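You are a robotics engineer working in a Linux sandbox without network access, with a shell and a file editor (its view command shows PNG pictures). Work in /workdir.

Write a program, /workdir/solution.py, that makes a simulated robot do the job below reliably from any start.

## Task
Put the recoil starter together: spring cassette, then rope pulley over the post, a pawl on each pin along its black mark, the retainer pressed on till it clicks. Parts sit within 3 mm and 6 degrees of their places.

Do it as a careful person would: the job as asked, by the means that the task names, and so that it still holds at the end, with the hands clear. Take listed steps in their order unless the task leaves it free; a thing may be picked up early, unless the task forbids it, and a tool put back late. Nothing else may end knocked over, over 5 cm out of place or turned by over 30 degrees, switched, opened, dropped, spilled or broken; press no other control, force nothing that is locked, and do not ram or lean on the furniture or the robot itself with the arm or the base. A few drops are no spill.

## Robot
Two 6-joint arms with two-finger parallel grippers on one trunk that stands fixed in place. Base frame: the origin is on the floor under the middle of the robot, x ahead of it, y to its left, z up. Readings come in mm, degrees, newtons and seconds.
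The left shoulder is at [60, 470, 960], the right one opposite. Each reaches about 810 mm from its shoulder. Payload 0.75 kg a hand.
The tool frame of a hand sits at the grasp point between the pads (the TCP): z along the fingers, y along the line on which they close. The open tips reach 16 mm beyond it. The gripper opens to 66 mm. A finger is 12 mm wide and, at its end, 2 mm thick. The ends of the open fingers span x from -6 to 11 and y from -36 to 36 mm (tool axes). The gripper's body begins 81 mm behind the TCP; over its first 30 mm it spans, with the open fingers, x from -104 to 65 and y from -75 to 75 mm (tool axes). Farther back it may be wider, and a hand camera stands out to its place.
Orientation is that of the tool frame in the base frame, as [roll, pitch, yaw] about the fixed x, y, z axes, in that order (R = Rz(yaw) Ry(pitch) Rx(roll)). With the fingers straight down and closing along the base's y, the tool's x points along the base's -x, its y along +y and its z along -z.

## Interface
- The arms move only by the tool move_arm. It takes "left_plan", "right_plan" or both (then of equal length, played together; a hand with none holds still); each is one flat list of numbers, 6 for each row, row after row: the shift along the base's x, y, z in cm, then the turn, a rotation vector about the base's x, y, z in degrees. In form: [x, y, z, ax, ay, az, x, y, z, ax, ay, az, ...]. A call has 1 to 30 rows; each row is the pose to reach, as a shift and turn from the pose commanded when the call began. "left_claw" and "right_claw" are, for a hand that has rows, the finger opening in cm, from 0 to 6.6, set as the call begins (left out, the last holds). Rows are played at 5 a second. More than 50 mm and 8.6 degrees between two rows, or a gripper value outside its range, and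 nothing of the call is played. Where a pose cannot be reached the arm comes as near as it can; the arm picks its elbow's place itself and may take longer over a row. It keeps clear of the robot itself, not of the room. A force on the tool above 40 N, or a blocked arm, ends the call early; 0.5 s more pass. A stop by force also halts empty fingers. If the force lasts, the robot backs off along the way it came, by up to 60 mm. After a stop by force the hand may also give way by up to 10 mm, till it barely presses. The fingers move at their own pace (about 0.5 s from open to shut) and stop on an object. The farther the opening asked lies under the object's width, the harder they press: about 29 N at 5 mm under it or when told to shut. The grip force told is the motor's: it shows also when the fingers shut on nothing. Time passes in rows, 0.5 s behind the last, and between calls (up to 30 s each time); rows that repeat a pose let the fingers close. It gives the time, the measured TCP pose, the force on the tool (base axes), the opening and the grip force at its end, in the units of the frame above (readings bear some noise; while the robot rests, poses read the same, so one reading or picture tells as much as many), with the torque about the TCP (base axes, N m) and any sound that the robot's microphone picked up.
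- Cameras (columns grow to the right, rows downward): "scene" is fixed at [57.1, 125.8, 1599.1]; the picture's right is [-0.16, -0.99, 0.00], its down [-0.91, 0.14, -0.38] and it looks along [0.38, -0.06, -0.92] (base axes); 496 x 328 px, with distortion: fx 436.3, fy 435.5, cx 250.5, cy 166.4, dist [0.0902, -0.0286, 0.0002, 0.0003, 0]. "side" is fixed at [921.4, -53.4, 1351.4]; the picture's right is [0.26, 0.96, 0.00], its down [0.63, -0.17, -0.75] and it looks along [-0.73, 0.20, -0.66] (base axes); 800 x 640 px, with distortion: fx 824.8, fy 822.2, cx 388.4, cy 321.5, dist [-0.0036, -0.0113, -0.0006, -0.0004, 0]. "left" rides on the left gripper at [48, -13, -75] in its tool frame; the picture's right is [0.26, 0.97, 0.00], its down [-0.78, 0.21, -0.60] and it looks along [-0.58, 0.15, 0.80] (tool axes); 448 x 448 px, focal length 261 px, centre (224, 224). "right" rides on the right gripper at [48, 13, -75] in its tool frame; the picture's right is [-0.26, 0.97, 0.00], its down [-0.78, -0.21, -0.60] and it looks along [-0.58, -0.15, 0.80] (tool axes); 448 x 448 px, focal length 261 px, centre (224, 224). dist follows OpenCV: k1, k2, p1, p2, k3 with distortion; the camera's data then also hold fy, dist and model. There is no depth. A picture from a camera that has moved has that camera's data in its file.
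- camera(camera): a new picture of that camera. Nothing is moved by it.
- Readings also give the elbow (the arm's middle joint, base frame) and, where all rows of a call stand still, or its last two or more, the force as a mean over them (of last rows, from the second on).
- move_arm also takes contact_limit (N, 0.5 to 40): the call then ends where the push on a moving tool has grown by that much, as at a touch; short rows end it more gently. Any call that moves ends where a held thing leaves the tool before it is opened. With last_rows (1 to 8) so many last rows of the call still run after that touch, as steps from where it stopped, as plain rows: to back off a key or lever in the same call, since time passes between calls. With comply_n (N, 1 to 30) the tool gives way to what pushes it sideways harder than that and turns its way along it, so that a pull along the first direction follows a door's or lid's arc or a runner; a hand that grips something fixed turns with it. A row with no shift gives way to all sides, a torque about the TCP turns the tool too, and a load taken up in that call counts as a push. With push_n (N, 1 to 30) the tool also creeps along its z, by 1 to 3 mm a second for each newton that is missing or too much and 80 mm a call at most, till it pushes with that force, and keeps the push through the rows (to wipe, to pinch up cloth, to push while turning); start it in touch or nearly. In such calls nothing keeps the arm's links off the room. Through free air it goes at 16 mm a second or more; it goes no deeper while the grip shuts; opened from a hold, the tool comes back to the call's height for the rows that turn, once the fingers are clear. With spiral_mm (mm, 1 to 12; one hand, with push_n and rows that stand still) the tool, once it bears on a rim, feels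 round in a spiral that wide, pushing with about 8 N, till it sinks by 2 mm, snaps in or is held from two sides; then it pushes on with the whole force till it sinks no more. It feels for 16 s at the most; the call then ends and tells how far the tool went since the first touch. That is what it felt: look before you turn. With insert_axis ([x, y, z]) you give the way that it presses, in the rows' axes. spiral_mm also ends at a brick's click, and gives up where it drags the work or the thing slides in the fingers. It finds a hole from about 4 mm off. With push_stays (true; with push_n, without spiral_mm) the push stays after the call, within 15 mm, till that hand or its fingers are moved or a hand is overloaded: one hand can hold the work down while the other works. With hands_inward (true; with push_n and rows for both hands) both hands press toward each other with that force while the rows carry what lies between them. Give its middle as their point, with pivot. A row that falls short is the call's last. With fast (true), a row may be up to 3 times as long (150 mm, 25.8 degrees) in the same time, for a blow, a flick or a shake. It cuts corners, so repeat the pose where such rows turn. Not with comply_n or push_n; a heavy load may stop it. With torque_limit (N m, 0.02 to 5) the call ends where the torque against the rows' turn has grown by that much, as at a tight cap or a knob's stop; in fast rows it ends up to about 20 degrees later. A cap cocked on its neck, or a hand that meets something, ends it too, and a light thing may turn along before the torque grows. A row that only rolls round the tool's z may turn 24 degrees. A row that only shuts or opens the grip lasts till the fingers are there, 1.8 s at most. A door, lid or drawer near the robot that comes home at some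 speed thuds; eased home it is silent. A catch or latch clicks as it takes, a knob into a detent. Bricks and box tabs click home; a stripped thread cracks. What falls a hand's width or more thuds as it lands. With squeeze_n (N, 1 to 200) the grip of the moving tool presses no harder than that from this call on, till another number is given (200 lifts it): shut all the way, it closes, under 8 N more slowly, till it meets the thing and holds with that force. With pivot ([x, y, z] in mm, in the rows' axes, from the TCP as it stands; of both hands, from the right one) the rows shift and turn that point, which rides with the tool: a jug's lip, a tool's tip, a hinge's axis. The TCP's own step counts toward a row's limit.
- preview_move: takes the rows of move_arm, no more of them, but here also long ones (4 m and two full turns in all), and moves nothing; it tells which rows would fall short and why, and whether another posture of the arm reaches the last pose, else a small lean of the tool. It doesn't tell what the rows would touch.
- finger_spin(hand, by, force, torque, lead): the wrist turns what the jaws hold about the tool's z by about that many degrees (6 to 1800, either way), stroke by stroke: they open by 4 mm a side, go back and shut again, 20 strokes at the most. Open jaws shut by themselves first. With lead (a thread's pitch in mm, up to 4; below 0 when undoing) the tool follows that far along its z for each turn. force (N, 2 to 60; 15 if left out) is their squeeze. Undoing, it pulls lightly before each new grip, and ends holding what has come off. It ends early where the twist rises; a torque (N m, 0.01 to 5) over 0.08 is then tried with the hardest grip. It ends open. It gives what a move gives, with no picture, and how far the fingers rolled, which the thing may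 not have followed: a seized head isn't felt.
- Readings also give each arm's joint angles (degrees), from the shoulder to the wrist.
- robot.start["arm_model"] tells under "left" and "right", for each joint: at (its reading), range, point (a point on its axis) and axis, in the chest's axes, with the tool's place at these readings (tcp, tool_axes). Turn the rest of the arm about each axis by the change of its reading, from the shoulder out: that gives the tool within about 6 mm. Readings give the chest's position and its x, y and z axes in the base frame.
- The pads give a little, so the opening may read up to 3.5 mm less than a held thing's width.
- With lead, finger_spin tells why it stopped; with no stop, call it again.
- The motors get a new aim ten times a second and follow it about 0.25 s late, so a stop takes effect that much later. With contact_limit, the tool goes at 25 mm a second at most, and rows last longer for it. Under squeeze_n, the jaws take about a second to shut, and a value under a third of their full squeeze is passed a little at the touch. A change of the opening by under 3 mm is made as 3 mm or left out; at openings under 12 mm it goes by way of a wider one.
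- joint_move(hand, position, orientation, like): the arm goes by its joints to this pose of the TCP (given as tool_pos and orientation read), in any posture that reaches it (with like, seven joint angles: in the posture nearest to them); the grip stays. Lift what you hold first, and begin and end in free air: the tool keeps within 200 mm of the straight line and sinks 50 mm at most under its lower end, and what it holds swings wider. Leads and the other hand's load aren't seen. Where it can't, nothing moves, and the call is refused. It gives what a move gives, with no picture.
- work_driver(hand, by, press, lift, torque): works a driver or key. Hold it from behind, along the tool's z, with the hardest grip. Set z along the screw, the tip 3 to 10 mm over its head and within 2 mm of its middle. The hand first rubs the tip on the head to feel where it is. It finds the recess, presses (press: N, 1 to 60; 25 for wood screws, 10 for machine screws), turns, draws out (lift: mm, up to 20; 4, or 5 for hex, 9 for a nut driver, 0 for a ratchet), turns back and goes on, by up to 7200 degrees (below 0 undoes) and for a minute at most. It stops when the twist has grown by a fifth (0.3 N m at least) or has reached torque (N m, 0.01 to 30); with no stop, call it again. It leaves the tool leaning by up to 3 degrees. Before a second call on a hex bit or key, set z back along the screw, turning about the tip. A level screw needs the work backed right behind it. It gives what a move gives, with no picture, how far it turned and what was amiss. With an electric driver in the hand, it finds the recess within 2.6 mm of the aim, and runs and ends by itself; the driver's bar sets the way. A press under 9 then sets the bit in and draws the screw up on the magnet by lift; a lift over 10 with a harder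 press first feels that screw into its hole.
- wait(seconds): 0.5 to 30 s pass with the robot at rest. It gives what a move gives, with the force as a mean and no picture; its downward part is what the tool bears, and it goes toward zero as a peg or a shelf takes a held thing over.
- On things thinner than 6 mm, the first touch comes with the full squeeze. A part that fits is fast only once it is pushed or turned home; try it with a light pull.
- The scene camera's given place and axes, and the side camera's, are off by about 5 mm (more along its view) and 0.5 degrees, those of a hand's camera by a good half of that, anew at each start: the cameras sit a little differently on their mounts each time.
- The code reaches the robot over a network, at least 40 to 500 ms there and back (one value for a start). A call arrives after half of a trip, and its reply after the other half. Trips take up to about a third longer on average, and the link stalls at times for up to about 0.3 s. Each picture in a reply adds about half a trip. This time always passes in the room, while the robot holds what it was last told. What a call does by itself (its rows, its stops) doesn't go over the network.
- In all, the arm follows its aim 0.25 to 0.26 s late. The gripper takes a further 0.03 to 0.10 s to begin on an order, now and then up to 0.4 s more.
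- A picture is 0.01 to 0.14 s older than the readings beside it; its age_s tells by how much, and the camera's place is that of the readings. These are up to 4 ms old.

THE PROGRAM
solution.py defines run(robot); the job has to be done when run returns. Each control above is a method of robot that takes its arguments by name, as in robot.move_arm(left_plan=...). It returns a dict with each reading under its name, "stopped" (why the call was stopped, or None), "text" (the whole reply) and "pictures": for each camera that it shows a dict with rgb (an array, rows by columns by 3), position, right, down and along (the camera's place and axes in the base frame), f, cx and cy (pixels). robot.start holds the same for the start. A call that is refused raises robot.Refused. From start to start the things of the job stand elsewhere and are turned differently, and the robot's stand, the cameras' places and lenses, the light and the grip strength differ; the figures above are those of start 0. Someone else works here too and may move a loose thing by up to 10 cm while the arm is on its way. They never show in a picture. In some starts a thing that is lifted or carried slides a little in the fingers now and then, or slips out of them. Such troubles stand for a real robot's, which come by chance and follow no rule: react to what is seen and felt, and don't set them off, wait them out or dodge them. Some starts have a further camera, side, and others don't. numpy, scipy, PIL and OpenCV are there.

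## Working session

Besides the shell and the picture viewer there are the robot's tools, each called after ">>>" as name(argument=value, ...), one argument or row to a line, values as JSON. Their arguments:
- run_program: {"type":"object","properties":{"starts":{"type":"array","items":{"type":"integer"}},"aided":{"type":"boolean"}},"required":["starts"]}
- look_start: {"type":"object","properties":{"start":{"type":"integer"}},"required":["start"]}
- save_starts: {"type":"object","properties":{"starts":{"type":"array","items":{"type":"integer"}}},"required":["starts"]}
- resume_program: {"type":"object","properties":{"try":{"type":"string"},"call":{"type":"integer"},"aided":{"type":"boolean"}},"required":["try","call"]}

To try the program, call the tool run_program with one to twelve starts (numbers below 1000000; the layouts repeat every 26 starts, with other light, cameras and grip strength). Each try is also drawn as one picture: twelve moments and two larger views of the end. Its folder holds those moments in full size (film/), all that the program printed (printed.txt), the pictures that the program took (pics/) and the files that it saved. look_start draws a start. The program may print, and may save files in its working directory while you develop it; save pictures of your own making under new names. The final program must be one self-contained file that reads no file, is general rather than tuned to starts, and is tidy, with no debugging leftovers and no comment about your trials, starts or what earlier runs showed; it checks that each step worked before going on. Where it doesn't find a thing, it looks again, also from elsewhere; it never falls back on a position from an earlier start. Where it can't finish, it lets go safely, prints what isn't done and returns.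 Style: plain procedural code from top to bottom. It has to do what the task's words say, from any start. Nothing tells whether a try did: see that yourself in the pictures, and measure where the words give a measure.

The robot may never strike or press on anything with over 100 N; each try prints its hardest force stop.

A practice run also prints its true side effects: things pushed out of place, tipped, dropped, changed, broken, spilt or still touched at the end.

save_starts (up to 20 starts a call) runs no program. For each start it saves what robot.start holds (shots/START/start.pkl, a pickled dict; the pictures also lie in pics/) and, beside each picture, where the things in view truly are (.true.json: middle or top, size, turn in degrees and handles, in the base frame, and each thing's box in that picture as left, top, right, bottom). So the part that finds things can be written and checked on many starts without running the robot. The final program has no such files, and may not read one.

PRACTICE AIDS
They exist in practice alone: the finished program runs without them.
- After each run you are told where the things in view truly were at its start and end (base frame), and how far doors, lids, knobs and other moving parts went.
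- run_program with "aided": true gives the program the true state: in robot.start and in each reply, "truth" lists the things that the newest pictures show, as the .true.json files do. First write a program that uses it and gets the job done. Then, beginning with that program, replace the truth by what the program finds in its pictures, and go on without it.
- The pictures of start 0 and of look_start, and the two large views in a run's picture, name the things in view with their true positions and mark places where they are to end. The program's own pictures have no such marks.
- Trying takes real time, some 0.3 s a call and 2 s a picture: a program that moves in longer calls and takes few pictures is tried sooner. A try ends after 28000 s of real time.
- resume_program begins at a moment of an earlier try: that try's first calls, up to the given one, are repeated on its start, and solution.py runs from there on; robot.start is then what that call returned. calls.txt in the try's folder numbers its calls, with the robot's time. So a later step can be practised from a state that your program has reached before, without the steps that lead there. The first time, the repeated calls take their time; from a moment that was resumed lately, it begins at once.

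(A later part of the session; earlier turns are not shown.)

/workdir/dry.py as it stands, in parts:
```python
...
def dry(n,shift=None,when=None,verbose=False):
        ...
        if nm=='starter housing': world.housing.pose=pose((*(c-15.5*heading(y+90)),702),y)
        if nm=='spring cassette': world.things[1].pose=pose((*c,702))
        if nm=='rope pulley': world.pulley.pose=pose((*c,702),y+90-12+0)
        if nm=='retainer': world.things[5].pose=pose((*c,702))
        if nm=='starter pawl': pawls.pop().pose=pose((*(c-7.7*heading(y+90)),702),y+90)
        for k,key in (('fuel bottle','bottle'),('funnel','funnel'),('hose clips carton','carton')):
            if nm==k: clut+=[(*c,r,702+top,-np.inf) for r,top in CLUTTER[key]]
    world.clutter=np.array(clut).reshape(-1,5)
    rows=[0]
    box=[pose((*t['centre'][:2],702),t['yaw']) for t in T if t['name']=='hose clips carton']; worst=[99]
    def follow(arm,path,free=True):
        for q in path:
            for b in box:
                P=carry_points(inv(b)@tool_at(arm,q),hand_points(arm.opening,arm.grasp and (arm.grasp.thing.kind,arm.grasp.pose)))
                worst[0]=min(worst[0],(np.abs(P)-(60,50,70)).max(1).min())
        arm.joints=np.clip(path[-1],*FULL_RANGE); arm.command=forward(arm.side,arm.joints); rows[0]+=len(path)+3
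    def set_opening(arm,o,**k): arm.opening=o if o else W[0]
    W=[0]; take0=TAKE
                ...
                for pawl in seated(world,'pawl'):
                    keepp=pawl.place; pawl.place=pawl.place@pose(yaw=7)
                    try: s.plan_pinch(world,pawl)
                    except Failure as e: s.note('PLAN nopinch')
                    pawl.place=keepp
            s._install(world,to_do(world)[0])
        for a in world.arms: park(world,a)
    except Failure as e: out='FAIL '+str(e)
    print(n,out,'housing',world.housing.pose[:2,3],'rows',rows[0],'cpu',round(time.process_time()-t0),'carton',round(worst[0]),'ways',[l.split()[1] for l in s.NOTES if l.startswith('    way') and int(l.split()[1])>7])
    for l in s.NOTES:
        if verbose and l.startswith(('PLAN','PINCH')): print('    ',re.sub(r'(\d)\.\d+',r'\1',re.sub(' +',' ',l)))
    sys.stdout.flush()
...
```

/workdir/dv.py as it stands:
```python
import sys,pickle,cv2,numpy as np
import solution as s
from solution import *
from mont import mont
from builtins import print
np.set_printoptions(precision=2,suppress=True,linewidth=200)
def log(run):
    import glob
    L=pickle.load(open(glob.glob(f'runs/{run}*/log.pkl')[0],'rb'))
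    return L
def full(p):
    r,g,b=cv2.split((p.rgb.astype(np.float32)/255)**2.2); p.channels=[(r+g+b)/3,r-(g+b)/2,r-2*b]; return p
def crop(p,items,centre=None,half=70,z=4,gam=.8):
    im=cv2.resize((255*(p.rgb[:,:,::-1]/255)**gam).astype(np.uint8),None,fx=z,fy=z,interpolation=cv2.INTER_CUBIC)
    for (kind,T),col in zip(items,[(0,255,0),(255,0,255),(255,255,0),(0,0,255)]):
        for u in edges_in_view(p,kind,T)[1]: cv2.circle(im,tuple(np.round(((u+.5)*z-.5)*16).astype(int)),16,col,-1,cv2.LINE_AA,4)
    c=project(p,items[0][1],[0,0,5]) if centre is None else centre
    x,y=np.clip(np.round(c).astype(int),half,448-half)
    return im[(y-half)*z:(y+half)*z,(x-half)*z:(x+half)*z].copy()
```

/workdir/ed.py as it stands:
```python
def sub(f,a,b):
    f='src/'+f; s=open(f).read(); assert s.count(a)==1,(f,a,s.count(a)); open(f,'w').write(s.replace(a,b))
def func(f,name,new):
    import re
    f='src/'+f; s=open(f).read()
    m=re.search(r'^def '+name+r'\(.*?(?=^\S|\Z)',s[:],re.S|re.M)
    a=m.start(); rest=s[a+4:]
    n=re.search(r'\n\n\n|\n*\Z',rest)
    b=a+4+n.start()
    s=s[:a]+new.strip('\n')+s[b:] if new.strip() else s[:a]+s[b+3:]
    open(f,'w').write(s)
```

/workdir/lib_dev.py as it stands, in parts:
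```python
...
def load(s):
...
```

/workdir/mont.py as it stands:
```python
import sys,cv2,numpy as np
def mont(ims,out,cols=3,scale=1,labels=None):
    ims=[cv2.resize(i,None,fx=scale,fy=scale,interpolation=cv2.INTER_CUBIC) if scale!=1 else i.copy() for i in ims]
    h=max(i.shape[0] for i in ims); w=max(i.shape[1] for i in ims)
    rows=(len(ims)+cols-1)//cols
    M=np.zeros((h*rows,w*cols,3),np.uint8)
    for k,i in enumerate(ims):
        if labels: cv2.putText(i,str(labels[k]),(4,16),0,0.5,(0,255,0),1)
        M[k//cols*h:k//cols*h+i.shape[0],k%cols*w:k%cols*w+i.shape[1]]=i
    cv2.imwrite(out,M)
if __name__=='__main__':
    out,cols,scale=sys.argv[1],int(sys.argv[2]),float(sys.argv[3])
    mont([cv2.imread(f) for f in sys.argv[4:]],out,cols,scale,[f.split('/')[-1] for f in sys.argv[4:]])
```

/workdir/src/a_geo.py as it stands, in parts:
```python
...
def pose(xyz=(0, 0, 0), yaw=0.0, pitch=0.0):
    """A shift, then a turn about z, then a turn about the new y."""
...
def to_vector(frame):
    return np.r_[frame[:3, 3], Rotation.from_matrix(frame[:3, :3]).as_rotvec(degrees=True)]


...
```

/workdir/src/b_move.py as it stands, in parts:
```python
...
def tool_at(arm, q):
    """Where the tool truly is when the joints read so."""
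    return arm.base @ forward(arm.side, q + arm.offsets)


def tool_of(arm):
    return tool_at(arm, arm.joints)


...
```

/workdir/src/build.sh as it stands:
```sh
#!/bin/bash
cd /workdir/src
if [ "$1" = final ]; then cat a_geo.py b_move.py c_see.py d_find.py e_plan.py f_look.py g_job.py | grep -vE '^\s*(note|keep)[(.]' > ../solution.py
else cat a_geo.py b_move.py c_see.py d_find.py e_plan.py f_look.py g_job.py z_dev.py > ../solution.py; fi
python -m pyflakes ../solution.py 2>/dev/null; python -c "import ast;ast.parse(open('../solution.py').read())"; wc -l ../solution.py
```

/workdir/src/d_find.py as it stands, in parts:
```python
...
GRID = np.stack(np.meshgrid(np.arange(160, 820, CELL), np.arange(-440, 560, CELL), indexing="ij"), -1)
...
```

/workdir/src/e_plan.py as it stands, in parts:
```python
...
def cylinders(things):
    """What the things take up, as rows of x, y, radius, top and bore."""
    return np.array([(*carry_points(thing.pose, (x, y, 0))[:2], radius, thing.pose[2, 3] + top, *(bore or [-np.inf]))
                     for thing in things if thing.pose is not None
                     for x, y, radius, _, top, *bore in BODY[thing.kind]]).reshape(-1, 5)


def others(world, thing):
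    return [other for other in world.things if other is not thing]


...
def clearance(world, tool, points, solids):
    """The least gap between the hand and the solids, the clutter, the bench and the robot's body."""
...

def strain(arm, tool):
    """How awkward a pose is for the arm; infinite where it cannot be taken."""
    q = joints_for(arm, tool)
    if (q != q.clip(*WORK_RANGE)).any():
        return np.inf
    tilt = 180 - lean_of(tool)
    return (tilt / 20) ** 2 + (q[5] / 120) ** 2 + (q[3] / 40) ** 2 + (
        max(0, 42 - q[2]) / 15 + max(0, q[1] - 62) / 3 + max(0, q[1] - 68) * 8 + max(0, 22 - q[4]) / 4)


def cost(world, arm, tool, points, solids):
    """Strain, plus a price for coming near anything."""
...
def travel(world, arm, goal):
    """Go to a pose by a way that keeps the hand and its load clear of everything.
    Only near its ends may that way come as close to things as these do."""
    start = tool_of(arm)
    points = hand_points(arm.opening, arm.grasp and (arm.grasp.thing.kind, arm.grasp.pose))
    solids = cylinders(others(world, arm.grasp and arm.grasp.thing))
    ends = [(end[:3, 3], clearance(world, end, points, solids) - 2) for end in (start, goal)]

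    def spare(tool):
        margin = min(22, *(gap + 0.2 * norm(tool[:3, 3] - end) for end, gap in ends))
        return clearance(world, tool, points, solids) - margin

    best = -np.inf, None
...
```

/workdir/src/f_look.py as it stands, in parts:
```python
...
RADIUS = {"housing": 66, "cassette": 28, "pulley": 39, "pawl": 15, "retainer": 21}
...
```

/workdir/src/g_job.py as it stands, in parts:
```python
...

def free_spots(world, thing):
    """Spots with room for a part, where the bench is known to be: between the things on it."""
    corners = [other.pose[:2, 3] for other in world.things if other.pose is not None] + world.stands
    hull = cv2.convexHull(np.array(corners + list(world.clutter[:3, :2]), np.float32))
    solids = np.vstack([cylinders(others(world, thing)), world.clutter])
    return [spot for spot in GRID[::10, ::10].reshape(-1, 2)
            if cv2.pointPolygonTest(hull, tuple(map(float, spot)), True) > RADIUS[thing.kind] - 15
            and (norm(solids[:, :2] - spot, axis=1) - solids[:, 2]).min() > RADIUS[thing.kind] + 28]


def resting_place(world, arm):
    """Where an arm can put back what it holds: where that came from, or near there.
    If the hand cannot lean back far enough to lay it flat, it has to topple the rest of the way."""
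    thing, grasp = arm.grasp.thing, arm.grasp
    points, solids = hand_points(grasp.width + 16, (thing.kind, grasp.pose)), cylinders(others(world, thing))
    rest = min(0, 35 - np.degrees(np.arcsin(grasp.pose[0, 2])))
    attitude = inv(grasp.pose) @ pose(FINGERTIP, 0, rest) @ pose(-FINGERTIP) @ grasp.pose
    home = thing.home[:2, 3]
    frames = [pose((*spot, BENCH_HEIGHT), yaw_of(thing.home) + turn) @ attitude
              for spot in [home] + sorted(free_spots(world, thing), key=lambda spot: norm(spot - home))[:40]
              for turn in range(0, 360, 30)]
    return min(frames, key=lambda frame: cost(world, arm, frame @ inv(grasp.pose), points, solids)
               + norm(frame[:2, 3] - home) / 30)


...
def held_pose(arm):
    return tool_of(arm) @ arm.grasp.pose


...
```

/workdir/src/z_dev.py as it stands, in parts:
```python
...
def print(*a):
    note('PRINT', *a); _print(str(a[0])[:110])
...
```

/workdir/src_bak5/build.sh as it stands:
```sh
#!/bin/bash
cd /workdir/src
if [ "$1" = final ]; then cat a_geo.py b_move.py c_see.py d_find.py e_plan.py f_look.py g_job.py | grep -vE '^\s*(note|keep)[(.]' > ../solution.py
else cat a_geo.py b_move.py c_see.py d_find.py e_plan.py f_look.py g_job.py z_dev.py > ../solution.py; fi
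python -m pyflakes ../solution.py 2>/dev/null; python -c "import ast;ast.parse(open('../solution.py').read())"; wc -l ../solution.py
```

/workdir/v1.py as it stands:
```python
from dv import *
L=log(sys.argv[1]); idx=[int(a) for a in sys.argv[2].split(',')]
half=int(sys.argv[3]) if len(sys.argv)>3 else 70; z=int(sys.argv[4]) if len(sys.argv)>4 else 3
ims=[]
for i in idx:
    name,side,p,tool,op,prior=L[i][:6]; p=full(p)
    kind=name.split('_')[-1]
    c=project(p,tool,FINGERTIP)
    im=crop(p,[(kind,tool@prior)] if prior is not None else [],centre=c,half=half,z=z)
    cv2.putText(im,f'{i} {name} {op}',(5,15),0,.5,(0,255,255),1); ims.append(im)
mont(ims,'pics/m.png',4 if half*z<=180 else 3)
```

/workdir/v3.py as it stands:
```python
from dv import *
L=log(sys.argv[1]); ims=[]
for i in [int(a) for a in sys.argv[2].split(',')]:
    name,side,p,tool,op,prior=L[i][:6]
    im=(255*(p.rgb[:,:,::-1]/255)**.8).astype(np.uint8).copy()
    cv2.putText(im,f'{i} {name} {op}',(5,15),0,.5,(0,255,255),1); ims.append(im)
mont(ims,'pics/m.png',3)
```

>>> resume_program(
  try="040_start108",
  call=181,
)

```text
start 108: the program ran to its end; ended at 2580 s after 742 calls; force stops 0; side effects: none; picture: runs/041_start108/film.png
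truly, at the start (base frame, mm): starter housing middle [439.0, -97.0, 729.0], turned -91.0 degrees; spring cassette middle [532.0, 53.0, 707.0], turned 2.0 degrees; rope pulley middle [367.0, 78.0, 718.0], turned -40.0 degrees; starter pawl middle [320.0, -189.0, 706.0], turned 157.0 degrees; starter pawl middle [300.0, -88.0, 706.0], turned 152.0 degrees; retainer middle [391.0, -244.0, 709.0], turned 112.0 degrees; fuel bottle cap middle [650.0, 100.0, 886.0], turned -90.0 degrees; fuel bottle middle [650.0, 100.0, 797.0], turned -90.0 degrees; hose clips carton middle [615.0, -205.0, 737.0], turned -76.0 degrees; funnel middle [670.0, -40.0, 752.0], turned -90.0 degrees
truly, at the end (base frame, mm): starter housing middle [440.0, -100.0, 729.0], turned -90.0 degrees; rope pulley middle [429.0, -100.0, 732.0], turned -55.0 degrees; starter pawl middle [414.0, -91.0, 743.0], turned 138.0 degrees; retainer middle [391.0, -244.0, 709.0], turned 112.0 degrees
truly, parts that move: parts scale tare button slides from 0 (shut) to 2 (open) mm: -0 at the start, -0 to -0 on the way, -0 at the end
Trouble: the right arm was stopped: stopped in row 7 (right hand): the held thing left the tool; the commanded
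Trouble: the pawl is not to be found.
Trouble: the pawl is not to be found.
Trouble: the pawl is not to be found.
Trouble: the pawl is not to be found.
Trouble: the pawl is not to be found.
Trouble: the pawl is not to be found.
Not done: pawl, retainer
```

```bash
cd /workdir; cat > r.sh <<'EOF'
#!/bin/bash
grep -vE '^    (z|way) |^  (housing q|pulley|by pawl|pawl on|lined|held|loose|push|\[.*(aim|pinch|held|open|after))|^ (clutter|survey)|^(mount|view)' runs/$1*/notes.txt | tr -s ' ' | cut -c1-170 | sed -n "${2:-1},${3:-60}p"
EOF
chmod +x r.sh; ./r.sh 041 1 30
```

```text
INSTALL pawl call 181
 [0 see_pawl t=337.5]
 sight pawl [ 320. -140.] 1.4 0.36 [ 329.5 -135.92 702.03] -157.91
 ASKEW 0.9 [ 326.38 -133.72 708.22] lean 90.05 r 110.56
RESCUE 9.66 right tilt -70 open 40 26.0 risk 5.51 z [ 0.1 -0.33 -0.94] y [0.96 0.27 0.01] gap 1.27
 [1 over_pawl t=355.3]
 over 1.0 [-0.6 0.85 0.48 0.66 0.56 -0.27] 7.15
 [2 over_pawl t=358.3]
 over 0.97 [ 0.1 -0.37 -0. 0.59 0.12 -0.42] 6.77
 grip at [-0.44 -0.85 -2.44 -0.32 0.31 -0.14]
 shut 26.7 [ 4.35 -0.23 -1.86 0.53 -0.13 -0.68]
 shut 25.7 [ 3.94 -0.56 -1.85 0.4 -0.07 -0.62]
 width 25.7
 HEARD 201 380.8 ['heard: thud, thud, thud', 'stopped in row 7 (right hand): the held thing left the tool; the commanded pose is now the measured one']
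PRINT Trouble: the right arm was stopped: stopped in row 7 (right hand): the held thing left the tool; the commanded pose is now the measured one.
INSTALL pawl call 203
 [4 see_pawl t=389.0]
 sight pawl [240.74 -43.44] 0 0.22 [239.71 -42.7 702.02] -97.88
 [5 see_pawl t=394.9]
 sight pawl [240.74 -43.44] 0 0.27 [241.22 -38.14 702.01] -83.86
 [6 see_pawl t=400.7]
 sight pawl [240.74 -43.44] 0 0.23 [238.85 -36.32 702. ] -95.49
 [7 see_pawl t=421.1]
 sight pawl [ 320. -190.] 1.42 1.0 [ 324.27 -183.29 701.39] -112.77
PLAN pawl 1.16 right tilt -5 w 10.5 seat [-17. 0.] [ 47.81 38.01 105.25 -0.58 41.85 -7.39]
 [8 over_pawl t=424.6]
 over 0.95 [ 0.76 0.46 -0.25 0.34 0.07 -0.08] -0.85
 [9 over_pawl t=427.9]
 over 1.0 [ 0.5 -0.56 0.36 -0.06 -0.17 0.15] -0.5
 grip at [ 0.66 0.43 0.98 0.08 -0.04 0.04]
```

```bash
cd /workdir; sed -n 14,30p runs/041_start108/notes.txt | cut -c1-170; python v3.py 041_start108 2,3,4; cat > _t.py <<'EOF'
from dv import *
M=pickle.load(open('runs/041_start108/moves.pkl','rb'))
w=pickle.load(open('runs/041_start108/w_pawl_203.pkl','rb'))
print([(t.kind,t.pose[:3,3],None if t.home is None else t.home[:2,3]) for t in w.things], w.stands)
EOF
python _t.py
```

```text
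    z -6.47 [0.44 0.85 2.44] [-3.1, -3.0, 12.2] 39.9
  grip at [-0.44 -0.85 -2.44 -0.32  0.31 -0.14]
  shut 26.7 [ 4.35 -0.23 -1.86  0.53 -0.13 -0.68]
  shut 25.7 [ 3.94 -0.56 -1.85  0.4  -0.07 -0.62]
  width 25.7
  [3 held_pawl t=371.1]
  held 0.92 [ 0.57 -0.17 -0.64  0.41  0.83  0.43]
    way 3 2.0 3
   HEARD 201 380.8 ['heard: thud, thud, thud', 'stopped in row 7 (right hand): the held thing left the tool; the commanded pose is now the measured one']
PRINT Trouble: the right arm was stopped: stopped in row 7 (right hand): the held thing left the tool; the commanded pose is now the measured one.
INSTALL pawl call 203
    way 0 9.27 2
  [4 see_pawl t=389.0]
  sight pawl [240.74 -43.44] 0 0.22 [239.71 -42.7  702.02] -97.88
    way 1 -0.03 3
  [5 see_pawl t=394.9]
  sight pawl [240.74 -43.44] 0 0.27 [241.22 -38.14 702.01] -83.86
[('housing', array([ 431.68, -100.  ,  701.83]), None), ('cassette', array([ 431.59, -100.74,  705.83]), array([533.19,  51.51])), ('pulley', array([431.48, -99.97, 715.83]), array([402.06,  19.71])), ('pawl', array([240.74, -43.44, 702.  ]), array([304.51, -82.44])), ('pawl', array([ 328., -192.,  702.]), None), ('retainer', array([ 392., -244.,  702.]), None)] [array([533.19,  51.51]), array([407.01, 112.29]), array([402.06,  19.71]), array([304.51, -82.44])]
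```

View /workdir/pics/m.png

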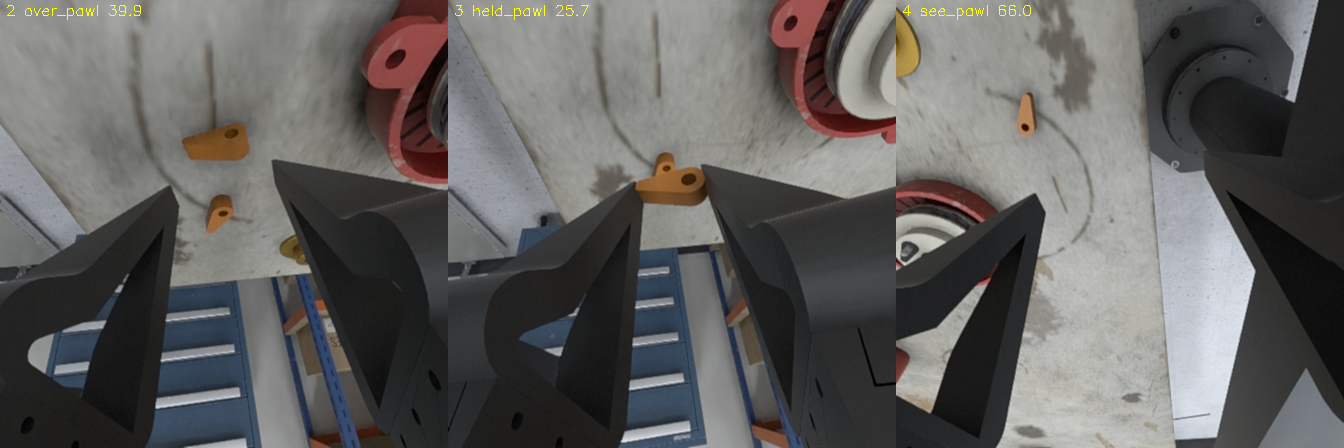

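```bash
cd /workdir; cat > _e.py <<'EOF'
from ed import *
sub('e_plan.py','''def strain(arm, tool):''','''def known_bench(world):
    """The outline of where the bench is known to be: between the things that stand or stood on it."""
    corners = [thing.pose[:2, 3] for thing in world.things if thing.pose is not None] + world.stands
    return cv2.convexHull(np.array(corners + list(world.clutter[:3, :2]), np.float32))


def depth_in(outline, spot):
    return cv2.pointPolygonTest(outline, (float(spot[0]), float(spot[1])), True)


def strain(arm, tool):''')
sub('e_plan.py','''    """Go to a pose by a way that keeps the hand and its load clear of everything.
    Only near its ends may that way come as close to things as these do."""
    start = tool_of(arm)
''','''    """Go to a pose by a way that keeps the hand and its load clear of everything, and if it can,
    the load over the bench. Only near its ends may that way come as close to things as these do."""
    start, bench = tool_of(arm), known_bench(world)
''')
sub('e_plan.py','''        return clearance(world, tool, points, solids) - margin
''','''        footing = max(-2, depth_in(bench, (tool @ arm.grasp.pose)[:, 3]) / 20 + 0.75) if arm.grasp else np.inf
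        return min(clearance(world, tool, points, solids) - margin, footing)
''')
func('g_job.py','free_spots','''
def free_spots(world, thing):
    """Spots on the bench with room for a part."""
    bench, solids = known_bench(world), np.vstack([cylinders(others(world, thing)), world.clutter])
    return [spot for spot in GRID[::10, ::10].reshape(-1, 2) if depth_in(bench, spot) > RADIUS[thing.kind] - 15
            and (norm(solids[:, :2] - spot, axis=1) - solids[:, 2]).min() > RADIUS[thing.kind] + 28]
''')
sub('g_job.py','''    return min(frames, key=lambda frame: cost(world, arm, frame @ inv(grasp.pose), points, solids)
               + norm(frame[:2, 3] - home) / 30)''','''    return min(frames, key=lambda frame: cost(world, arm, frame @ inv(grasp.pose), points, solids)
               + norm(frame[:2, 3] - home) / 30 + norm(to_vector(inv(held_pose(arm)) @ frame)) / 60)''')
EOF
python _e.py; src/build.sh; python - <<'EOF'
s=open('/workdir/dry.py').read()
s=s.replace("        for q in path:\n","        for q in path:\n            if arm.grasp: out_[0]=min(out_[0],depth_in(known_bench(world),(tool_at(arm,q)@arm.grasp.pose)[:,3]))\n")
s=s.replace("    rows=[0]\n","    rows=[0]; out_=[0]\n").replace("'carton',round(worst[0]),","'carton',round(worst[0]),'out',round(out_[0]),")
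open('/workdir/dry.py','w').write(s)
EOF
(python dry.py 'range(0,13)' > d1.txt 2>&1 & python dry.py 'range(13,26)' > d2.txt 2>&1; wait); grep -hv '^    ' d1.txt d2.txt
```

```text
1878 ../solution.py
0 ok housing [385.  95.] rows 1578 cpu 8 carton 29 out 0 ways ['82', '131']
1 ok housing [476. -22.] rows 1209 cpu 4 carton 40 out 0 ways []
2 ok housing [440.  91.] rows 1534 cpu 7 carton 16 out -16 ways ['42', '41']
3 ok housing [397. -77.] rows 1674 cpu 5 carton 39 out 0 ways []
4 ok housing [424. -97.] rows 1260 cpu 6 carton 53 out 0 ways []
5 ok housing [515. 105.] rows 1595 cpu 5 carton 99 out 0 ways []
6 ok housing [428. -66.] rows 1550 cpu 7 carton 11 out -118 ways ['48', '50']
7 ok housing [516. -19.] rows 1547 cpu 6 carton 99 out -30 ways ['65', '54', '20']
8 ok housing [409.  69.] rows 1597 cpu 5 carton 41 out 0 ways []
9 ok housing [474. 138.] rows 1193 cpu 4 carton 99 out -6 ways []
10 ok housing [288. -67.] rows 1454 cpu 6 carton 25 out -16 ways ['12', '14', '15', '17', '48']
11 ok housing [343.  20.] rows 1327 cpu 5 carton 10 out -16 ways ['80', '53']
12 ok housing [ 509. -136.] rows 2058 cpu 7 carton 52 out -18 ways ['26', '8']
13 ok housing [444. 176.] rows 1171 cpu 5 carton 6 out -18 ways ['36', '40']
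14 ok housing [410. -63.] rows 1520 cpu 5 carton 35 out -9 ways ['12']
15 ok housing [388. -40.] rows 1583 cpu 6 carton 36 out -2 ways ['48']
16 ok housing [433. 106.] rows 1226 cpu 5 carton 15 out 0 ways ['41']
17 ok housing [487.  13.] rows 1812 cpu 6 carton 21 out -13 ways []
18 ok housing [479.  69.] rows 1496 cpu 5 carton 49 out 0 ways ['20', '23']
19 ok housing [422. 100.] rows 1750 cpu 6 carton 6 out -15 ways []
20 ok housing [449.  13.] rows 1343 cpu 6 carton 12 out -29 ways ['127', '105', '45', '18']
21 ok housing [491. 132.] rows 1555 cpu 5 carton 28 out -9 ways []
22 ok housing [417.  42.] rows 1427 cpu 5 carton 6 out -9 ways []
23 ok housing [444.  34.] rows 1592 cpu 7 carton 15 out 0 ways ['59', '45', '59']
24 ok housing [448.  67.] rows 1803 cpu 7 carton 99 out 0 ways ['53', '32']
25 ok housing [395. -14.] rows 1425 cpu 5 carton 64 out 0 ways []
```

```bash
cd /workdir; cat > _e.py <<'EOF'
from ed import *
sub('e_plan.py','''max(-2, depth_in(bench, (tool @ arm.grasp.pose)[:, 3]) / 20 + 0.75) if''','''(depth_in(bench, (tool @ arm.grasp.pose)[:, 3]) + 12) / 15 if''')
EOF
python _e.py; src/build.sh; (python dry.py '[2,6,7,10,11]' > d1.txt 2>&1 & python dry.py '[12,13,19,20]' > d2.txt 2>&1; wait); grep -hv '^    ' d1.txt d2.txt; grep -A9 '^6 ok' d1.txt
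```

```text
1878 ../solution.py
2 ok housing [440.  91.] rows 1534 cpu 7 carton 16 out -16 ways ['42', '41']
6 ok housing [428. -66.] rows 1572 cpu 7 carton 11 out -58 ways ['48', '77']
7 ok housing [516. -19.] rows 1543 cpu 6 carton 99 out -27 ways ['65', '54', '25']
10 ok housing [288. -67.] rows 1454 cpu 6 carton 25 out -16 ways ['12', '14', '15', '17', '48']
11 ok housing [343.  20.] rows 1327 cpu 6 carton 10 out -16 ways ['80', '53']
12 ok housing [ 509. -136.] rows 2058 cpu 7 carton 52 out -18 ways ['26', '11']
13 ok housing [444. 176.] rows 1171 cpu 5 carton 6 out -18 ways ['36', '40', '11']
19 ok housing [422. 100.] rows 1750 cpu 6 carton 6 out -15 ways []
20 ok housing [449.  13.] rows 1341 cpu 6 carton 40 out -27 ways ['127', '105', '45', '25']
6 ok housing [428. -66.] rows 1572 cpu 7 carton 11 out -58 ways ['48', '77']
     PLAN cassette 5 left tilt 25 w 54 seat [0. 0.] [-46. 48. 87. 30. 26. -55.]
     PLAN pulley 4 right tilt 20 w 52 seat [0. 0.] [62. 65. 46. -3. 49. 7.]
     PLAN pawl 1 right tilt 0 w 10 seat [-17. 0.] [ 38. 48. 82. 0. 50. -21.]
     PLAN pawl 7 left tilt -30 w 10 relay [400. 40.] [-43. 64. 55. 25. 37. 133.]
     PLAN pawl 3 right tilt 15 w 10 seat [17. 0.] [57. 62. 54. -3. 49. 9.]
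     PINCH -0 right 15 yaw -0 [51. 50. 70. -3. 56. 37.]
     PINCH -0 right 15 yaw 180 [45. 56. 58. -0. 66. 29.]
     PLAN retainer 6 right tilt 25 w 20 seat [0. 0.] [ 42. 67. 45. -15. 46. 35.]
7 ok housing [516. -19.] rows 1543 cpu 6 carton 99 out -27 ways ['65', '54', '25']
```

>>> resume_program(
  try="040_start108",
  call=181,
)

```text
start 108: the program ran to its end; ended at 749 s after 257 calls; force stops 0; side effects: none; picture: runs/042_start108/film.png
truly, at the start (base frame, mm): starter housing middle [439.0, -97.0, 729.0], turned -91.0 degrees; spring cassette middle [532.0, 53.0, 707.0], turned 2.0 degrees; rope pulley middle [367.0, 78.0, 718.0], turned -40.0 degrees; starter pawl middle [320.0, -189.0, 706.0], turned 157.0 degrees; starter pawl middle [300.0, -88.0, 706.0], turned 152.0 degrees; retainer middle [391.0, -244.0, 709.0], turned 112.0 degrees; fuel bottle cap middle [650.0, 100.0, 886.0], turned -90.0 degrees; fuel bottle middle [650.0, 100.0, 797.0], turned -90.0 degrees; hose clips carton middle [615.0, -205.0, 737.0], turned -76.0 degrees; funnel middle [670.0, -40.0, 752.0], turned -90.0 degrees
truly, at the end (base frame, mm): starter housing middle [440.0, -99.0, 729.0], turned -91.0 degrees; rope pulley middle [430.0, -100.0, 732.0], turned -59.0 degrees; starter pawl middle [445.0, -109.0, 743.0], turned -48.0 degrees; starter pawl middle [416.0, -91.0, 743.0], turned 133.0 degrees; retainer middle [430.0, -99.0, 756.0], turned 118.0 degrees; spark plugs carton middle [615.0, 675.0, 729.0], turned -99.0 degrees
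truly, parts that move: parts scale tare button slides from 0 (shut) to 2 (open) mm: -0 at the start, -0 to -0 on the way, -0 at the end
Trouble: the pawl is not to be seen at its place.
Trouble: the right arm was stopped: stopped in row 4 (right hand): the held thing left the tool; the commanded
The starter is assembled.
```

```bash
cd /workdir; ./r.sh 042 1 24
```

```text
INSTALL pawl call 181
 [0 see_pawl t=337.5]
 sight pawl [ 320. -140.] 1.39 0.34 [ 313.6 -144.23 702.04] 32.26
 ASKEW 0.91 [ 326.45 -133.63 708.12] lean 90.06 r 110.48
RESCUE 9.94 right tilt -70 open 40 26.0 risk 5.51 z [ 0.1 -0.32 -0.94] y [0.96 0.27 0.01] gap 1.17
 [1 over_pawl t=356.2]
 over 0.96 [-0.56 0.74 0.44 0.4 0.78 -0.8 ] 6.94
 [2 over_pawl t=358.9]
 over 0.95 [ 0.06 -0.1 0.16 0.42 -0.12 0.38] 6.83
 grip at [ 0.08 -0.33 -2.2 -0.33 0.46 -0.38]
 shut 30.4 [ 4.56 0.99 -1.82 0.49 0.11 -0.76]
 shut 25.1 [ 6.35 1.13 -1.72 0.71 0.08 -1.03]
 width 25.1
 [5 see_pawl t=403.6]
 sight pawl [302. -86.] 1.35 1.0 [306.97 -82.59 701.56] -147.57
PLAN pawl 0.5 right tilt 0 w 10.5 seat [-17. 0.] [57.24 44.05 91.38 0.55 44.73 35.97]
 [6 over_pawl t=408.9]
 over 1.0 [-0.97 0.21 -0.16 0.09 -0.06 -0.19] -0.6
 [7 over_pawl t=412.0]
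 over 1.0 [ 0.58 0.13 0.36 -0.13 -0.12 0.16] -0.24
 grip at [ 1.03 1.35 1.28 0.37 0.2 -0.15]
 shut 11.2 [ 0.53 -0.08 1.69 -0.08 0.25 -0.15]
 shut 10.9 [ 0.53 -0.07 1.69 -0.08 0.25 -0.25]
 width 10.9
```

```bash
cd /workdir; ./r.sh 042 25 75; grep -n -B22 "not to be seen" runs/042_start108/notes.txt | cut -c1-150
```

```text
 LOWERED pawl 0.17
 ROLL -3.77 height 0.24
 ROLL -2.51 height -0.41
 ROLL -1.83 height -0.6
 CHECK pawl 0.84 [ -2.35 -1.16 -1.78 -0.35 0.54 -21.74]
PRINT Trouble: the pawl is not to be seen at its place.
INSTALL pawl call 248
 [16 see_pawl t=451.1]
 CHECK pawl 0.24 [ -3.9 -1.26 0.33 0.02 -0.03 -69.8 ]
 CHECK pawl 0.66 [ -2.99 -1.99 -0.25 0.06 0.37 -18.92]
 sight pawl [438. -72.] 1.15 0.44 [442.39 -63.7 701.9 ] -154.99
 ASKEW 1.0 [424.26 -84.75 742.44] lean 16.4 r 17.81
RESCUE 3.79 right tilt -15 open 30.0 10.5 risk 2.87 z [-0.01 -0.09 -1. ] y [ 0.21 0.97 -0.08] gap 2.3
 [17 over_pawl t=465.9]
 over 0.89 [ 0.76 1.57 -0.17 2.45 -0.86 -0.9 ] 40.49
 [18 over_pawl t=468.6]
 over 0.94 [-0.08 -0.24 -0.35 -0.63 0.12 0.1 ] 40.1
 grip at [-0.81 0.13 0.96 -0.24 -0.04 0.63]
 shut 11.6 [ 0.35 0.8 2.35 -0.09 -0.29 0.13]
 shut 10.6 [ 0.35 0.8 2.35 -0.09 -0.29 0.13]
 width 10.6
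 [21 see_pawl t=502.0]
 sight pawl [302. -84.] 1.37 1.0 [307.61 -80.73 701.54] -147.6
PLAN pawl 0.77 right tilt 5 w 10.5 seat [-17. 0.] [58.67 42.44 95.08 -4.27 38.74 41.09]
 [22 over_pawl t=507.3]
 over 1.0 [ 0.22 0.82 -0.2 0.01 -0.15 -0.03] -0.65
 [23 over_pawl t=510.6]
 over 1.0 [-0.57 -0.27 0.38 -0.2 -0.13 -0.06] -0.27
 grip at [ 0.64 0.58 1.48 0.21 -0.18 0.43]
 shut 11.6 [ 1. -0.8 1.38 0.26 -0.05 0.14]
 shut 10.6 [ 1.07 -1.11 1.38 0.23 0.04 0.04]
 width 10.6
 LOWERED pawl 1.18
 ROLL -6.66 height 0.78
 ROLL 1.49 height 0.75
 CHECK pawl 0.97 [-0.31 -0.68 -0.16 -1.94 -0.18 -0.89]
INSTALL pawl call 310
 [31 see_pawl t=549.9]
 sight pawl [ 322. -188.] 1.42 1.0 [ 324.3 -183.36 701.43] -112.85
 direct inf relay 0.92 easiest 0.28
PLAN pawl 0.92 right tilt 0 w 10.5 relay [ 320. -140.] [ 47.57 35.8 109.98 0.55 34.38 -29.96]
 [32 over_pawl t=555.6]
 over 0.81 [-0.53 0.71 0.01 0.17 -0. 0.21] -0.56
 [33 over_pawl t=558.9]
 over 0.83 [ 0.4 0.05 0.07 0.2 -0.07 -0.03] -0.49
 grip at [ 1.32 0.38 0.05 -0.21 -0.11 -0.25]
 shut 11.2 [ 1.11 1.47 0.93 0.1 -0.08 -0.04]
 shut 10.6 [ 1.01 1.47 0.93 0.1 -0.08 -0.04]
 width 10.6
 [36 see_pawl t=602.7]
 sight pawl [ 320. -136.] 1.55 0.99 [ 323.32 -139.13 701.74] 120.93
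80-  housing q 0.88 [-0.23  0.15 -0.24  0.13 -0.01  0.06]
81-  by pawl []
82-  pulley spun 0.74 [-0.35 -0.07  0.64  0.19 -0.05 -0.1 ]
83-  pulley q 0.74 [-0.35 -0.07  0.64  0.19 -0.05 -0.1 ]
84-  pulley off [-0.22 -0.74] []
85-  ROLL -2.51 height -0.41
86-  [13 aim_pawl t=440.9]
87-  held 0.47 [ 1.78 -0.49  0.04  0.09 -0.13 -4.91]
88-  loose 0.53 [ 2.03 -0.43  0.24  0.02 -3.59 -4.06]
89-  housing q 0.88 [ 0.04  0.09 -0.03  0.1   0.03  0.02]
90-  by pawl []
91-  pulley spun 0.74 [-0.18 -0.25  0.72  0.16 -0.02  0.6 ]
92-  pulley q 0.74 [-0.18 -0.25  0.72  0.16 -0.02  0.6 ]
93-  pulley off [-0.24 -0.76] []
94-  ROLL -1.83 height -0.6
95-  [14 open_pawl t=443.2]
96-  [15 after_pawl t=446.8]
97-  housing q 0.92 [ 1.09  1.05 -0.28  0.08 -0.04  0.03]
98-  by pawl []
99-  pulley q 0.83 [-0.25  0.52  0.71  0.11 -0.1  -2.56]
100-  pulley off [-0.77 -0.25] []
101-  CHECK pawl 0.84 [ -2.35  -1.16  -1.78  -0.35   0.54 -21.74]
102:PRINT Trouble: the pawl is not to be seen at its place.
```

```bash
cd /workdir; sed -n 42,79p runs/042_start108/notes.txt | grep -vE 'by pawl|housing q' | cut -c1-130; python v1.py 042_start108 8,9,10,11,13,15 50 4
```

```text
  [8 held_pawl t=424.1]
  held 0.5 [ 1.67 -0.5   0.13  0.2   0.01 -0.71]
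  loose 0.48 [ 1.43 -0.46  0.4   0.17  0.57 -1.13]
    way 0 0.93 1
  [9 aim_pawl t=426.7]
  held 0.46 [ 1.68 -0.49  0.1   0.08 -0.08 -1.12]
  loose 0.48 [ 1.85 -0.52 -0.12  0.08 -0.18 -1.25]
  pulley q 0.83 [-0.1  -0.26  0.7   0.25  0.01 -0.01]
  pulley off [ 0.05 -0.26] []
  [10 aim_pawl t=432.4]
  held 0.48 [ 1.65 -0.46  0.14  0.15 -0.03 -0.86]
  loose 0.49 [ 1.56 -0.4   0.52  0.09 -1.03 -1.13]
  pulley spun 0.75 [-0.16 -0.14  0.6   0.23  0.01  0.03]
  pulley q 0.75 [-0.16 -0.14  0.6   0.23  0.01  0.03]
  pulley off [ 0.03 -0.28] []
  lined [ -0.14   0.12 -13.57   0.4   -0.28  -0.23]
    z 10.57 [ 1.63  1.5  12.67] [1.0, 1.2, 2.3] 10.9
    z 7.57 [-0.6  -1.05  8.47] [-5.1, -5.4, 4.7] 10.9
    z 4.57 [-0.95 -1.39  8.47] [-4.0, -5.5, 7.5] 10.9
    z 1.57 [-0.4  -0.64  2.37] [1.1, 1.2, 3.0] 10.9
    z 0.5 [-0.69  0.22  0.17] [-2.6, -2.0, 3.7] 10.9
  LOWERED pawl 0.17
  [11 aim_pawl t=437.5]
  held 0.46 [ 1.59 -0.44  0.24  0.22 -0.12 -1.74]
  loose 0.51 [ 1.46 -0.38  0.65  0.14 -1.14 -2.09]
  pulley spun 0.76 [-0.34 -0.62  0.64  0.13 -0.11  3.3 ]
  pulley q 0.76 [-0.34 -0.62  0.64  0.13 -0.11  3.3 ]
  pulley off [ 0.03 -0.73] []
  ROLL -3.77 height 0.24
  [12 aim_pawl t=439.2]
  held 0.52 [ 1.67 -0.45  0.16  0.06 -0.25 -4.01]
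  loose 0.48 [ 1.78 -0.45  0.39  0.03 -2.31 -3.86]
```

View /workdir/pics/m.png

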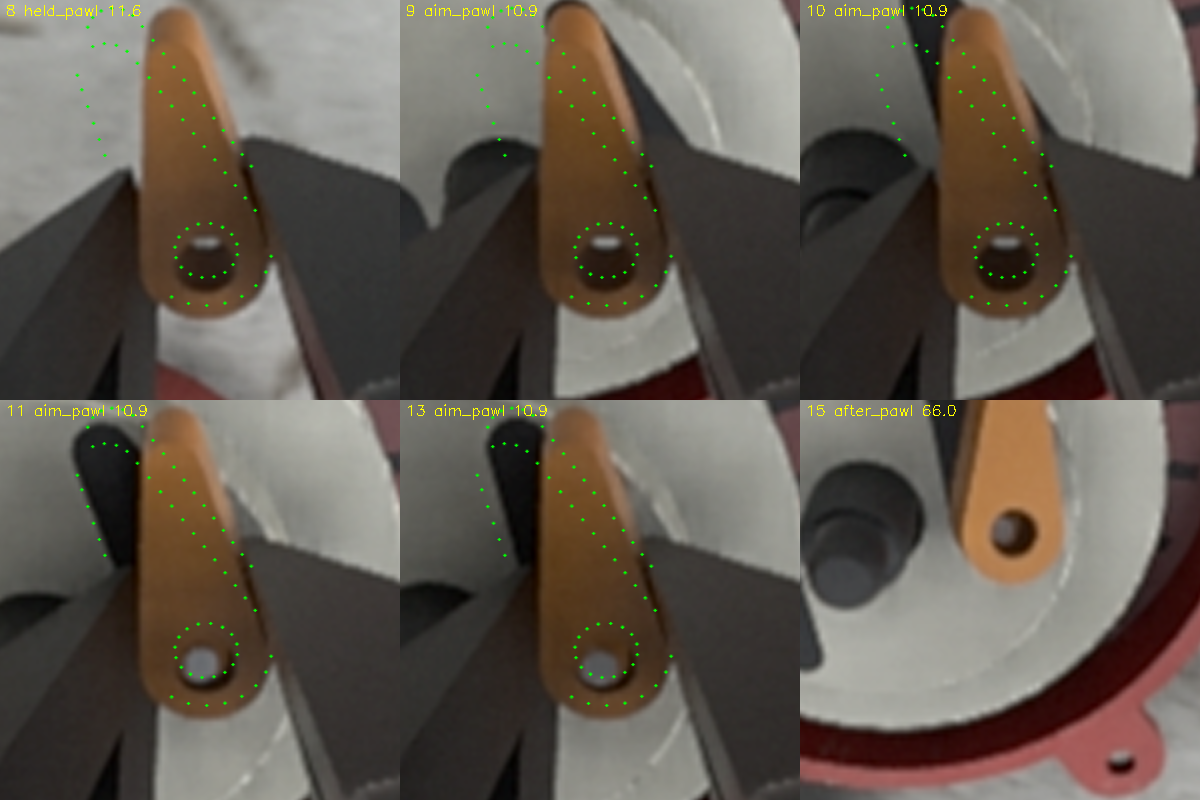

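```bash
cd /workdir; cat > _t.py <<'EOF'
import re,glob,numpy as np,collections
rows=collections.defaultdict(list)
for f in sorted(glob.glob('runs/03[3-9]*/notes.txt')+glob.glob('runs/04*/notes.txt')):
    L=open(f).read().split('\n')
    for i,l in enumerate(L):
        if l.startswith('  ['): name=l.split()[1]; idx=l.split()[0][1:]
        if l.startswith('  held '):
            q=float(l.split()[1]); q2=float(L[i+1].split()[1]) if L[i+1].startswith('  loose') else 0
            rows[name.split('_')[1]].append((q2 if q2>q+.12 else q,f.split('/')[1],idx,name))
for k,v in rows.items():
    v.sort(); print(k,len(v),np.percentile([x[0] for x in v],[1,5,25,50]))
    print('   ',[(x[0],x[1].replace('start',''),x[2]) for x in v[:22 if k=='pawl' else 6]])
EOF
python _t.py; cat t_h.py
```

```text
cassette 79 [0.85 0.86 0.91 0.94]
    [(0.85, '038_106', '7'), (0.85, '038_109', '8'), (0.86, '033_60', '7'), (0.86, '033_74', '7'), (0.86, '038_112', '7'), (0.86, '038_115', '7')]
pulley 83 [0.78  0.801 0.835 0.86 ]
    [(0.78, '033_74', '18'), (0.78, '038_111', '17'), (0.78, '038_114', '19'), (0.8, '036_68', '15'), (0.8, '038_108', '19'), (0.81, '036_68', '16')]
pawl 329 [0.4728 0.74   0.86   0.91  ]
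    [(0.39, '033_74', '57'), (0.46, '042_108', '11'), (0.46, '042_108', '9'), (0.47, '042_108', '13'), (0.48, '042_108', '10'), (0.5, '042_108', '8'), (0.52, '042_108', '12'), (0.59, '040_108', '29'), (0.62, '033_66', '42'), (0.66, '033_74', '26'), (0.67, '036_70', '41'), (0.68, '040_108', '35'), (0.7, '038_111', '27'), (0.72, '038_109', '48'), (0.73, '038_109', '34'), (0.73, '040_108', '3'), (0.74, '036_67', '39'), (0.74, '036_74', '25'), (0.74, '038_109', '49'), (0.75, '038_112', '47'), (0.75, '039_108', '3'), (0.76, '036_74', '24')]
retainer 88 [0.5535 0.5835 0.6575 0.71  ]
    [(0.51, '038_107', '63'), (0.56, '040_108', '45'), (0.57, '038_107', '64'), (0.58, '038_112', '58'), (0.58, '040_108', '46'), (0.59, '033_66', '67')]
from dv import *
import glob
def variants(p,kind,tool,prior):
    guess=tool@prior; yaw=bearing(prior[1,:2])-90
    spin=12 if kind=='pulley' else 3
    out=[]
    starts=[guess@pose(yaw=yaw)@pose((x,0,0))@pose(yaw=-yaw) for x in (0,-2,2)]
    out.append(best_fit([fit(p,kind,guess,doubts(2.5,.6,.7,1,1,spin,yaw=yaw),start=st) for st in starts]))
    starts=[guess@pose(yaw=yaw)@pose((x,0,z))@pose(yaw=-yaw) for x in (0,-3,3) for z in (0,-3,3)]
    out.append(best_fit([fit(p,kind,guess,doubts(4,.6,3,1,6,spin,yaw=yaw),start=st) for st in starts]))
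    return [(q,to_vector(inv(guess@pose(yaw=yaw))@f@pose(yaw=yaw))) for f,q in out]
for run in sys.argv[2:]:
    L=log(run); first=None
    for i,e in enumerate(L):
        name,side,p,tool,op,prior=e[:6]
        if name.split('_')[0] not in('held','aim') or sys.argv[1] not in name: continue
        if name.startswith('held'): first=prior; print()
        if first is None: first=prior
        r=variants(full(p),name.split('_')[1],tool,first)
        print(run[-2:],i,name[:4],op,*[f'{q:.2f} {np.round(v,1)}' for q,v in r])
```

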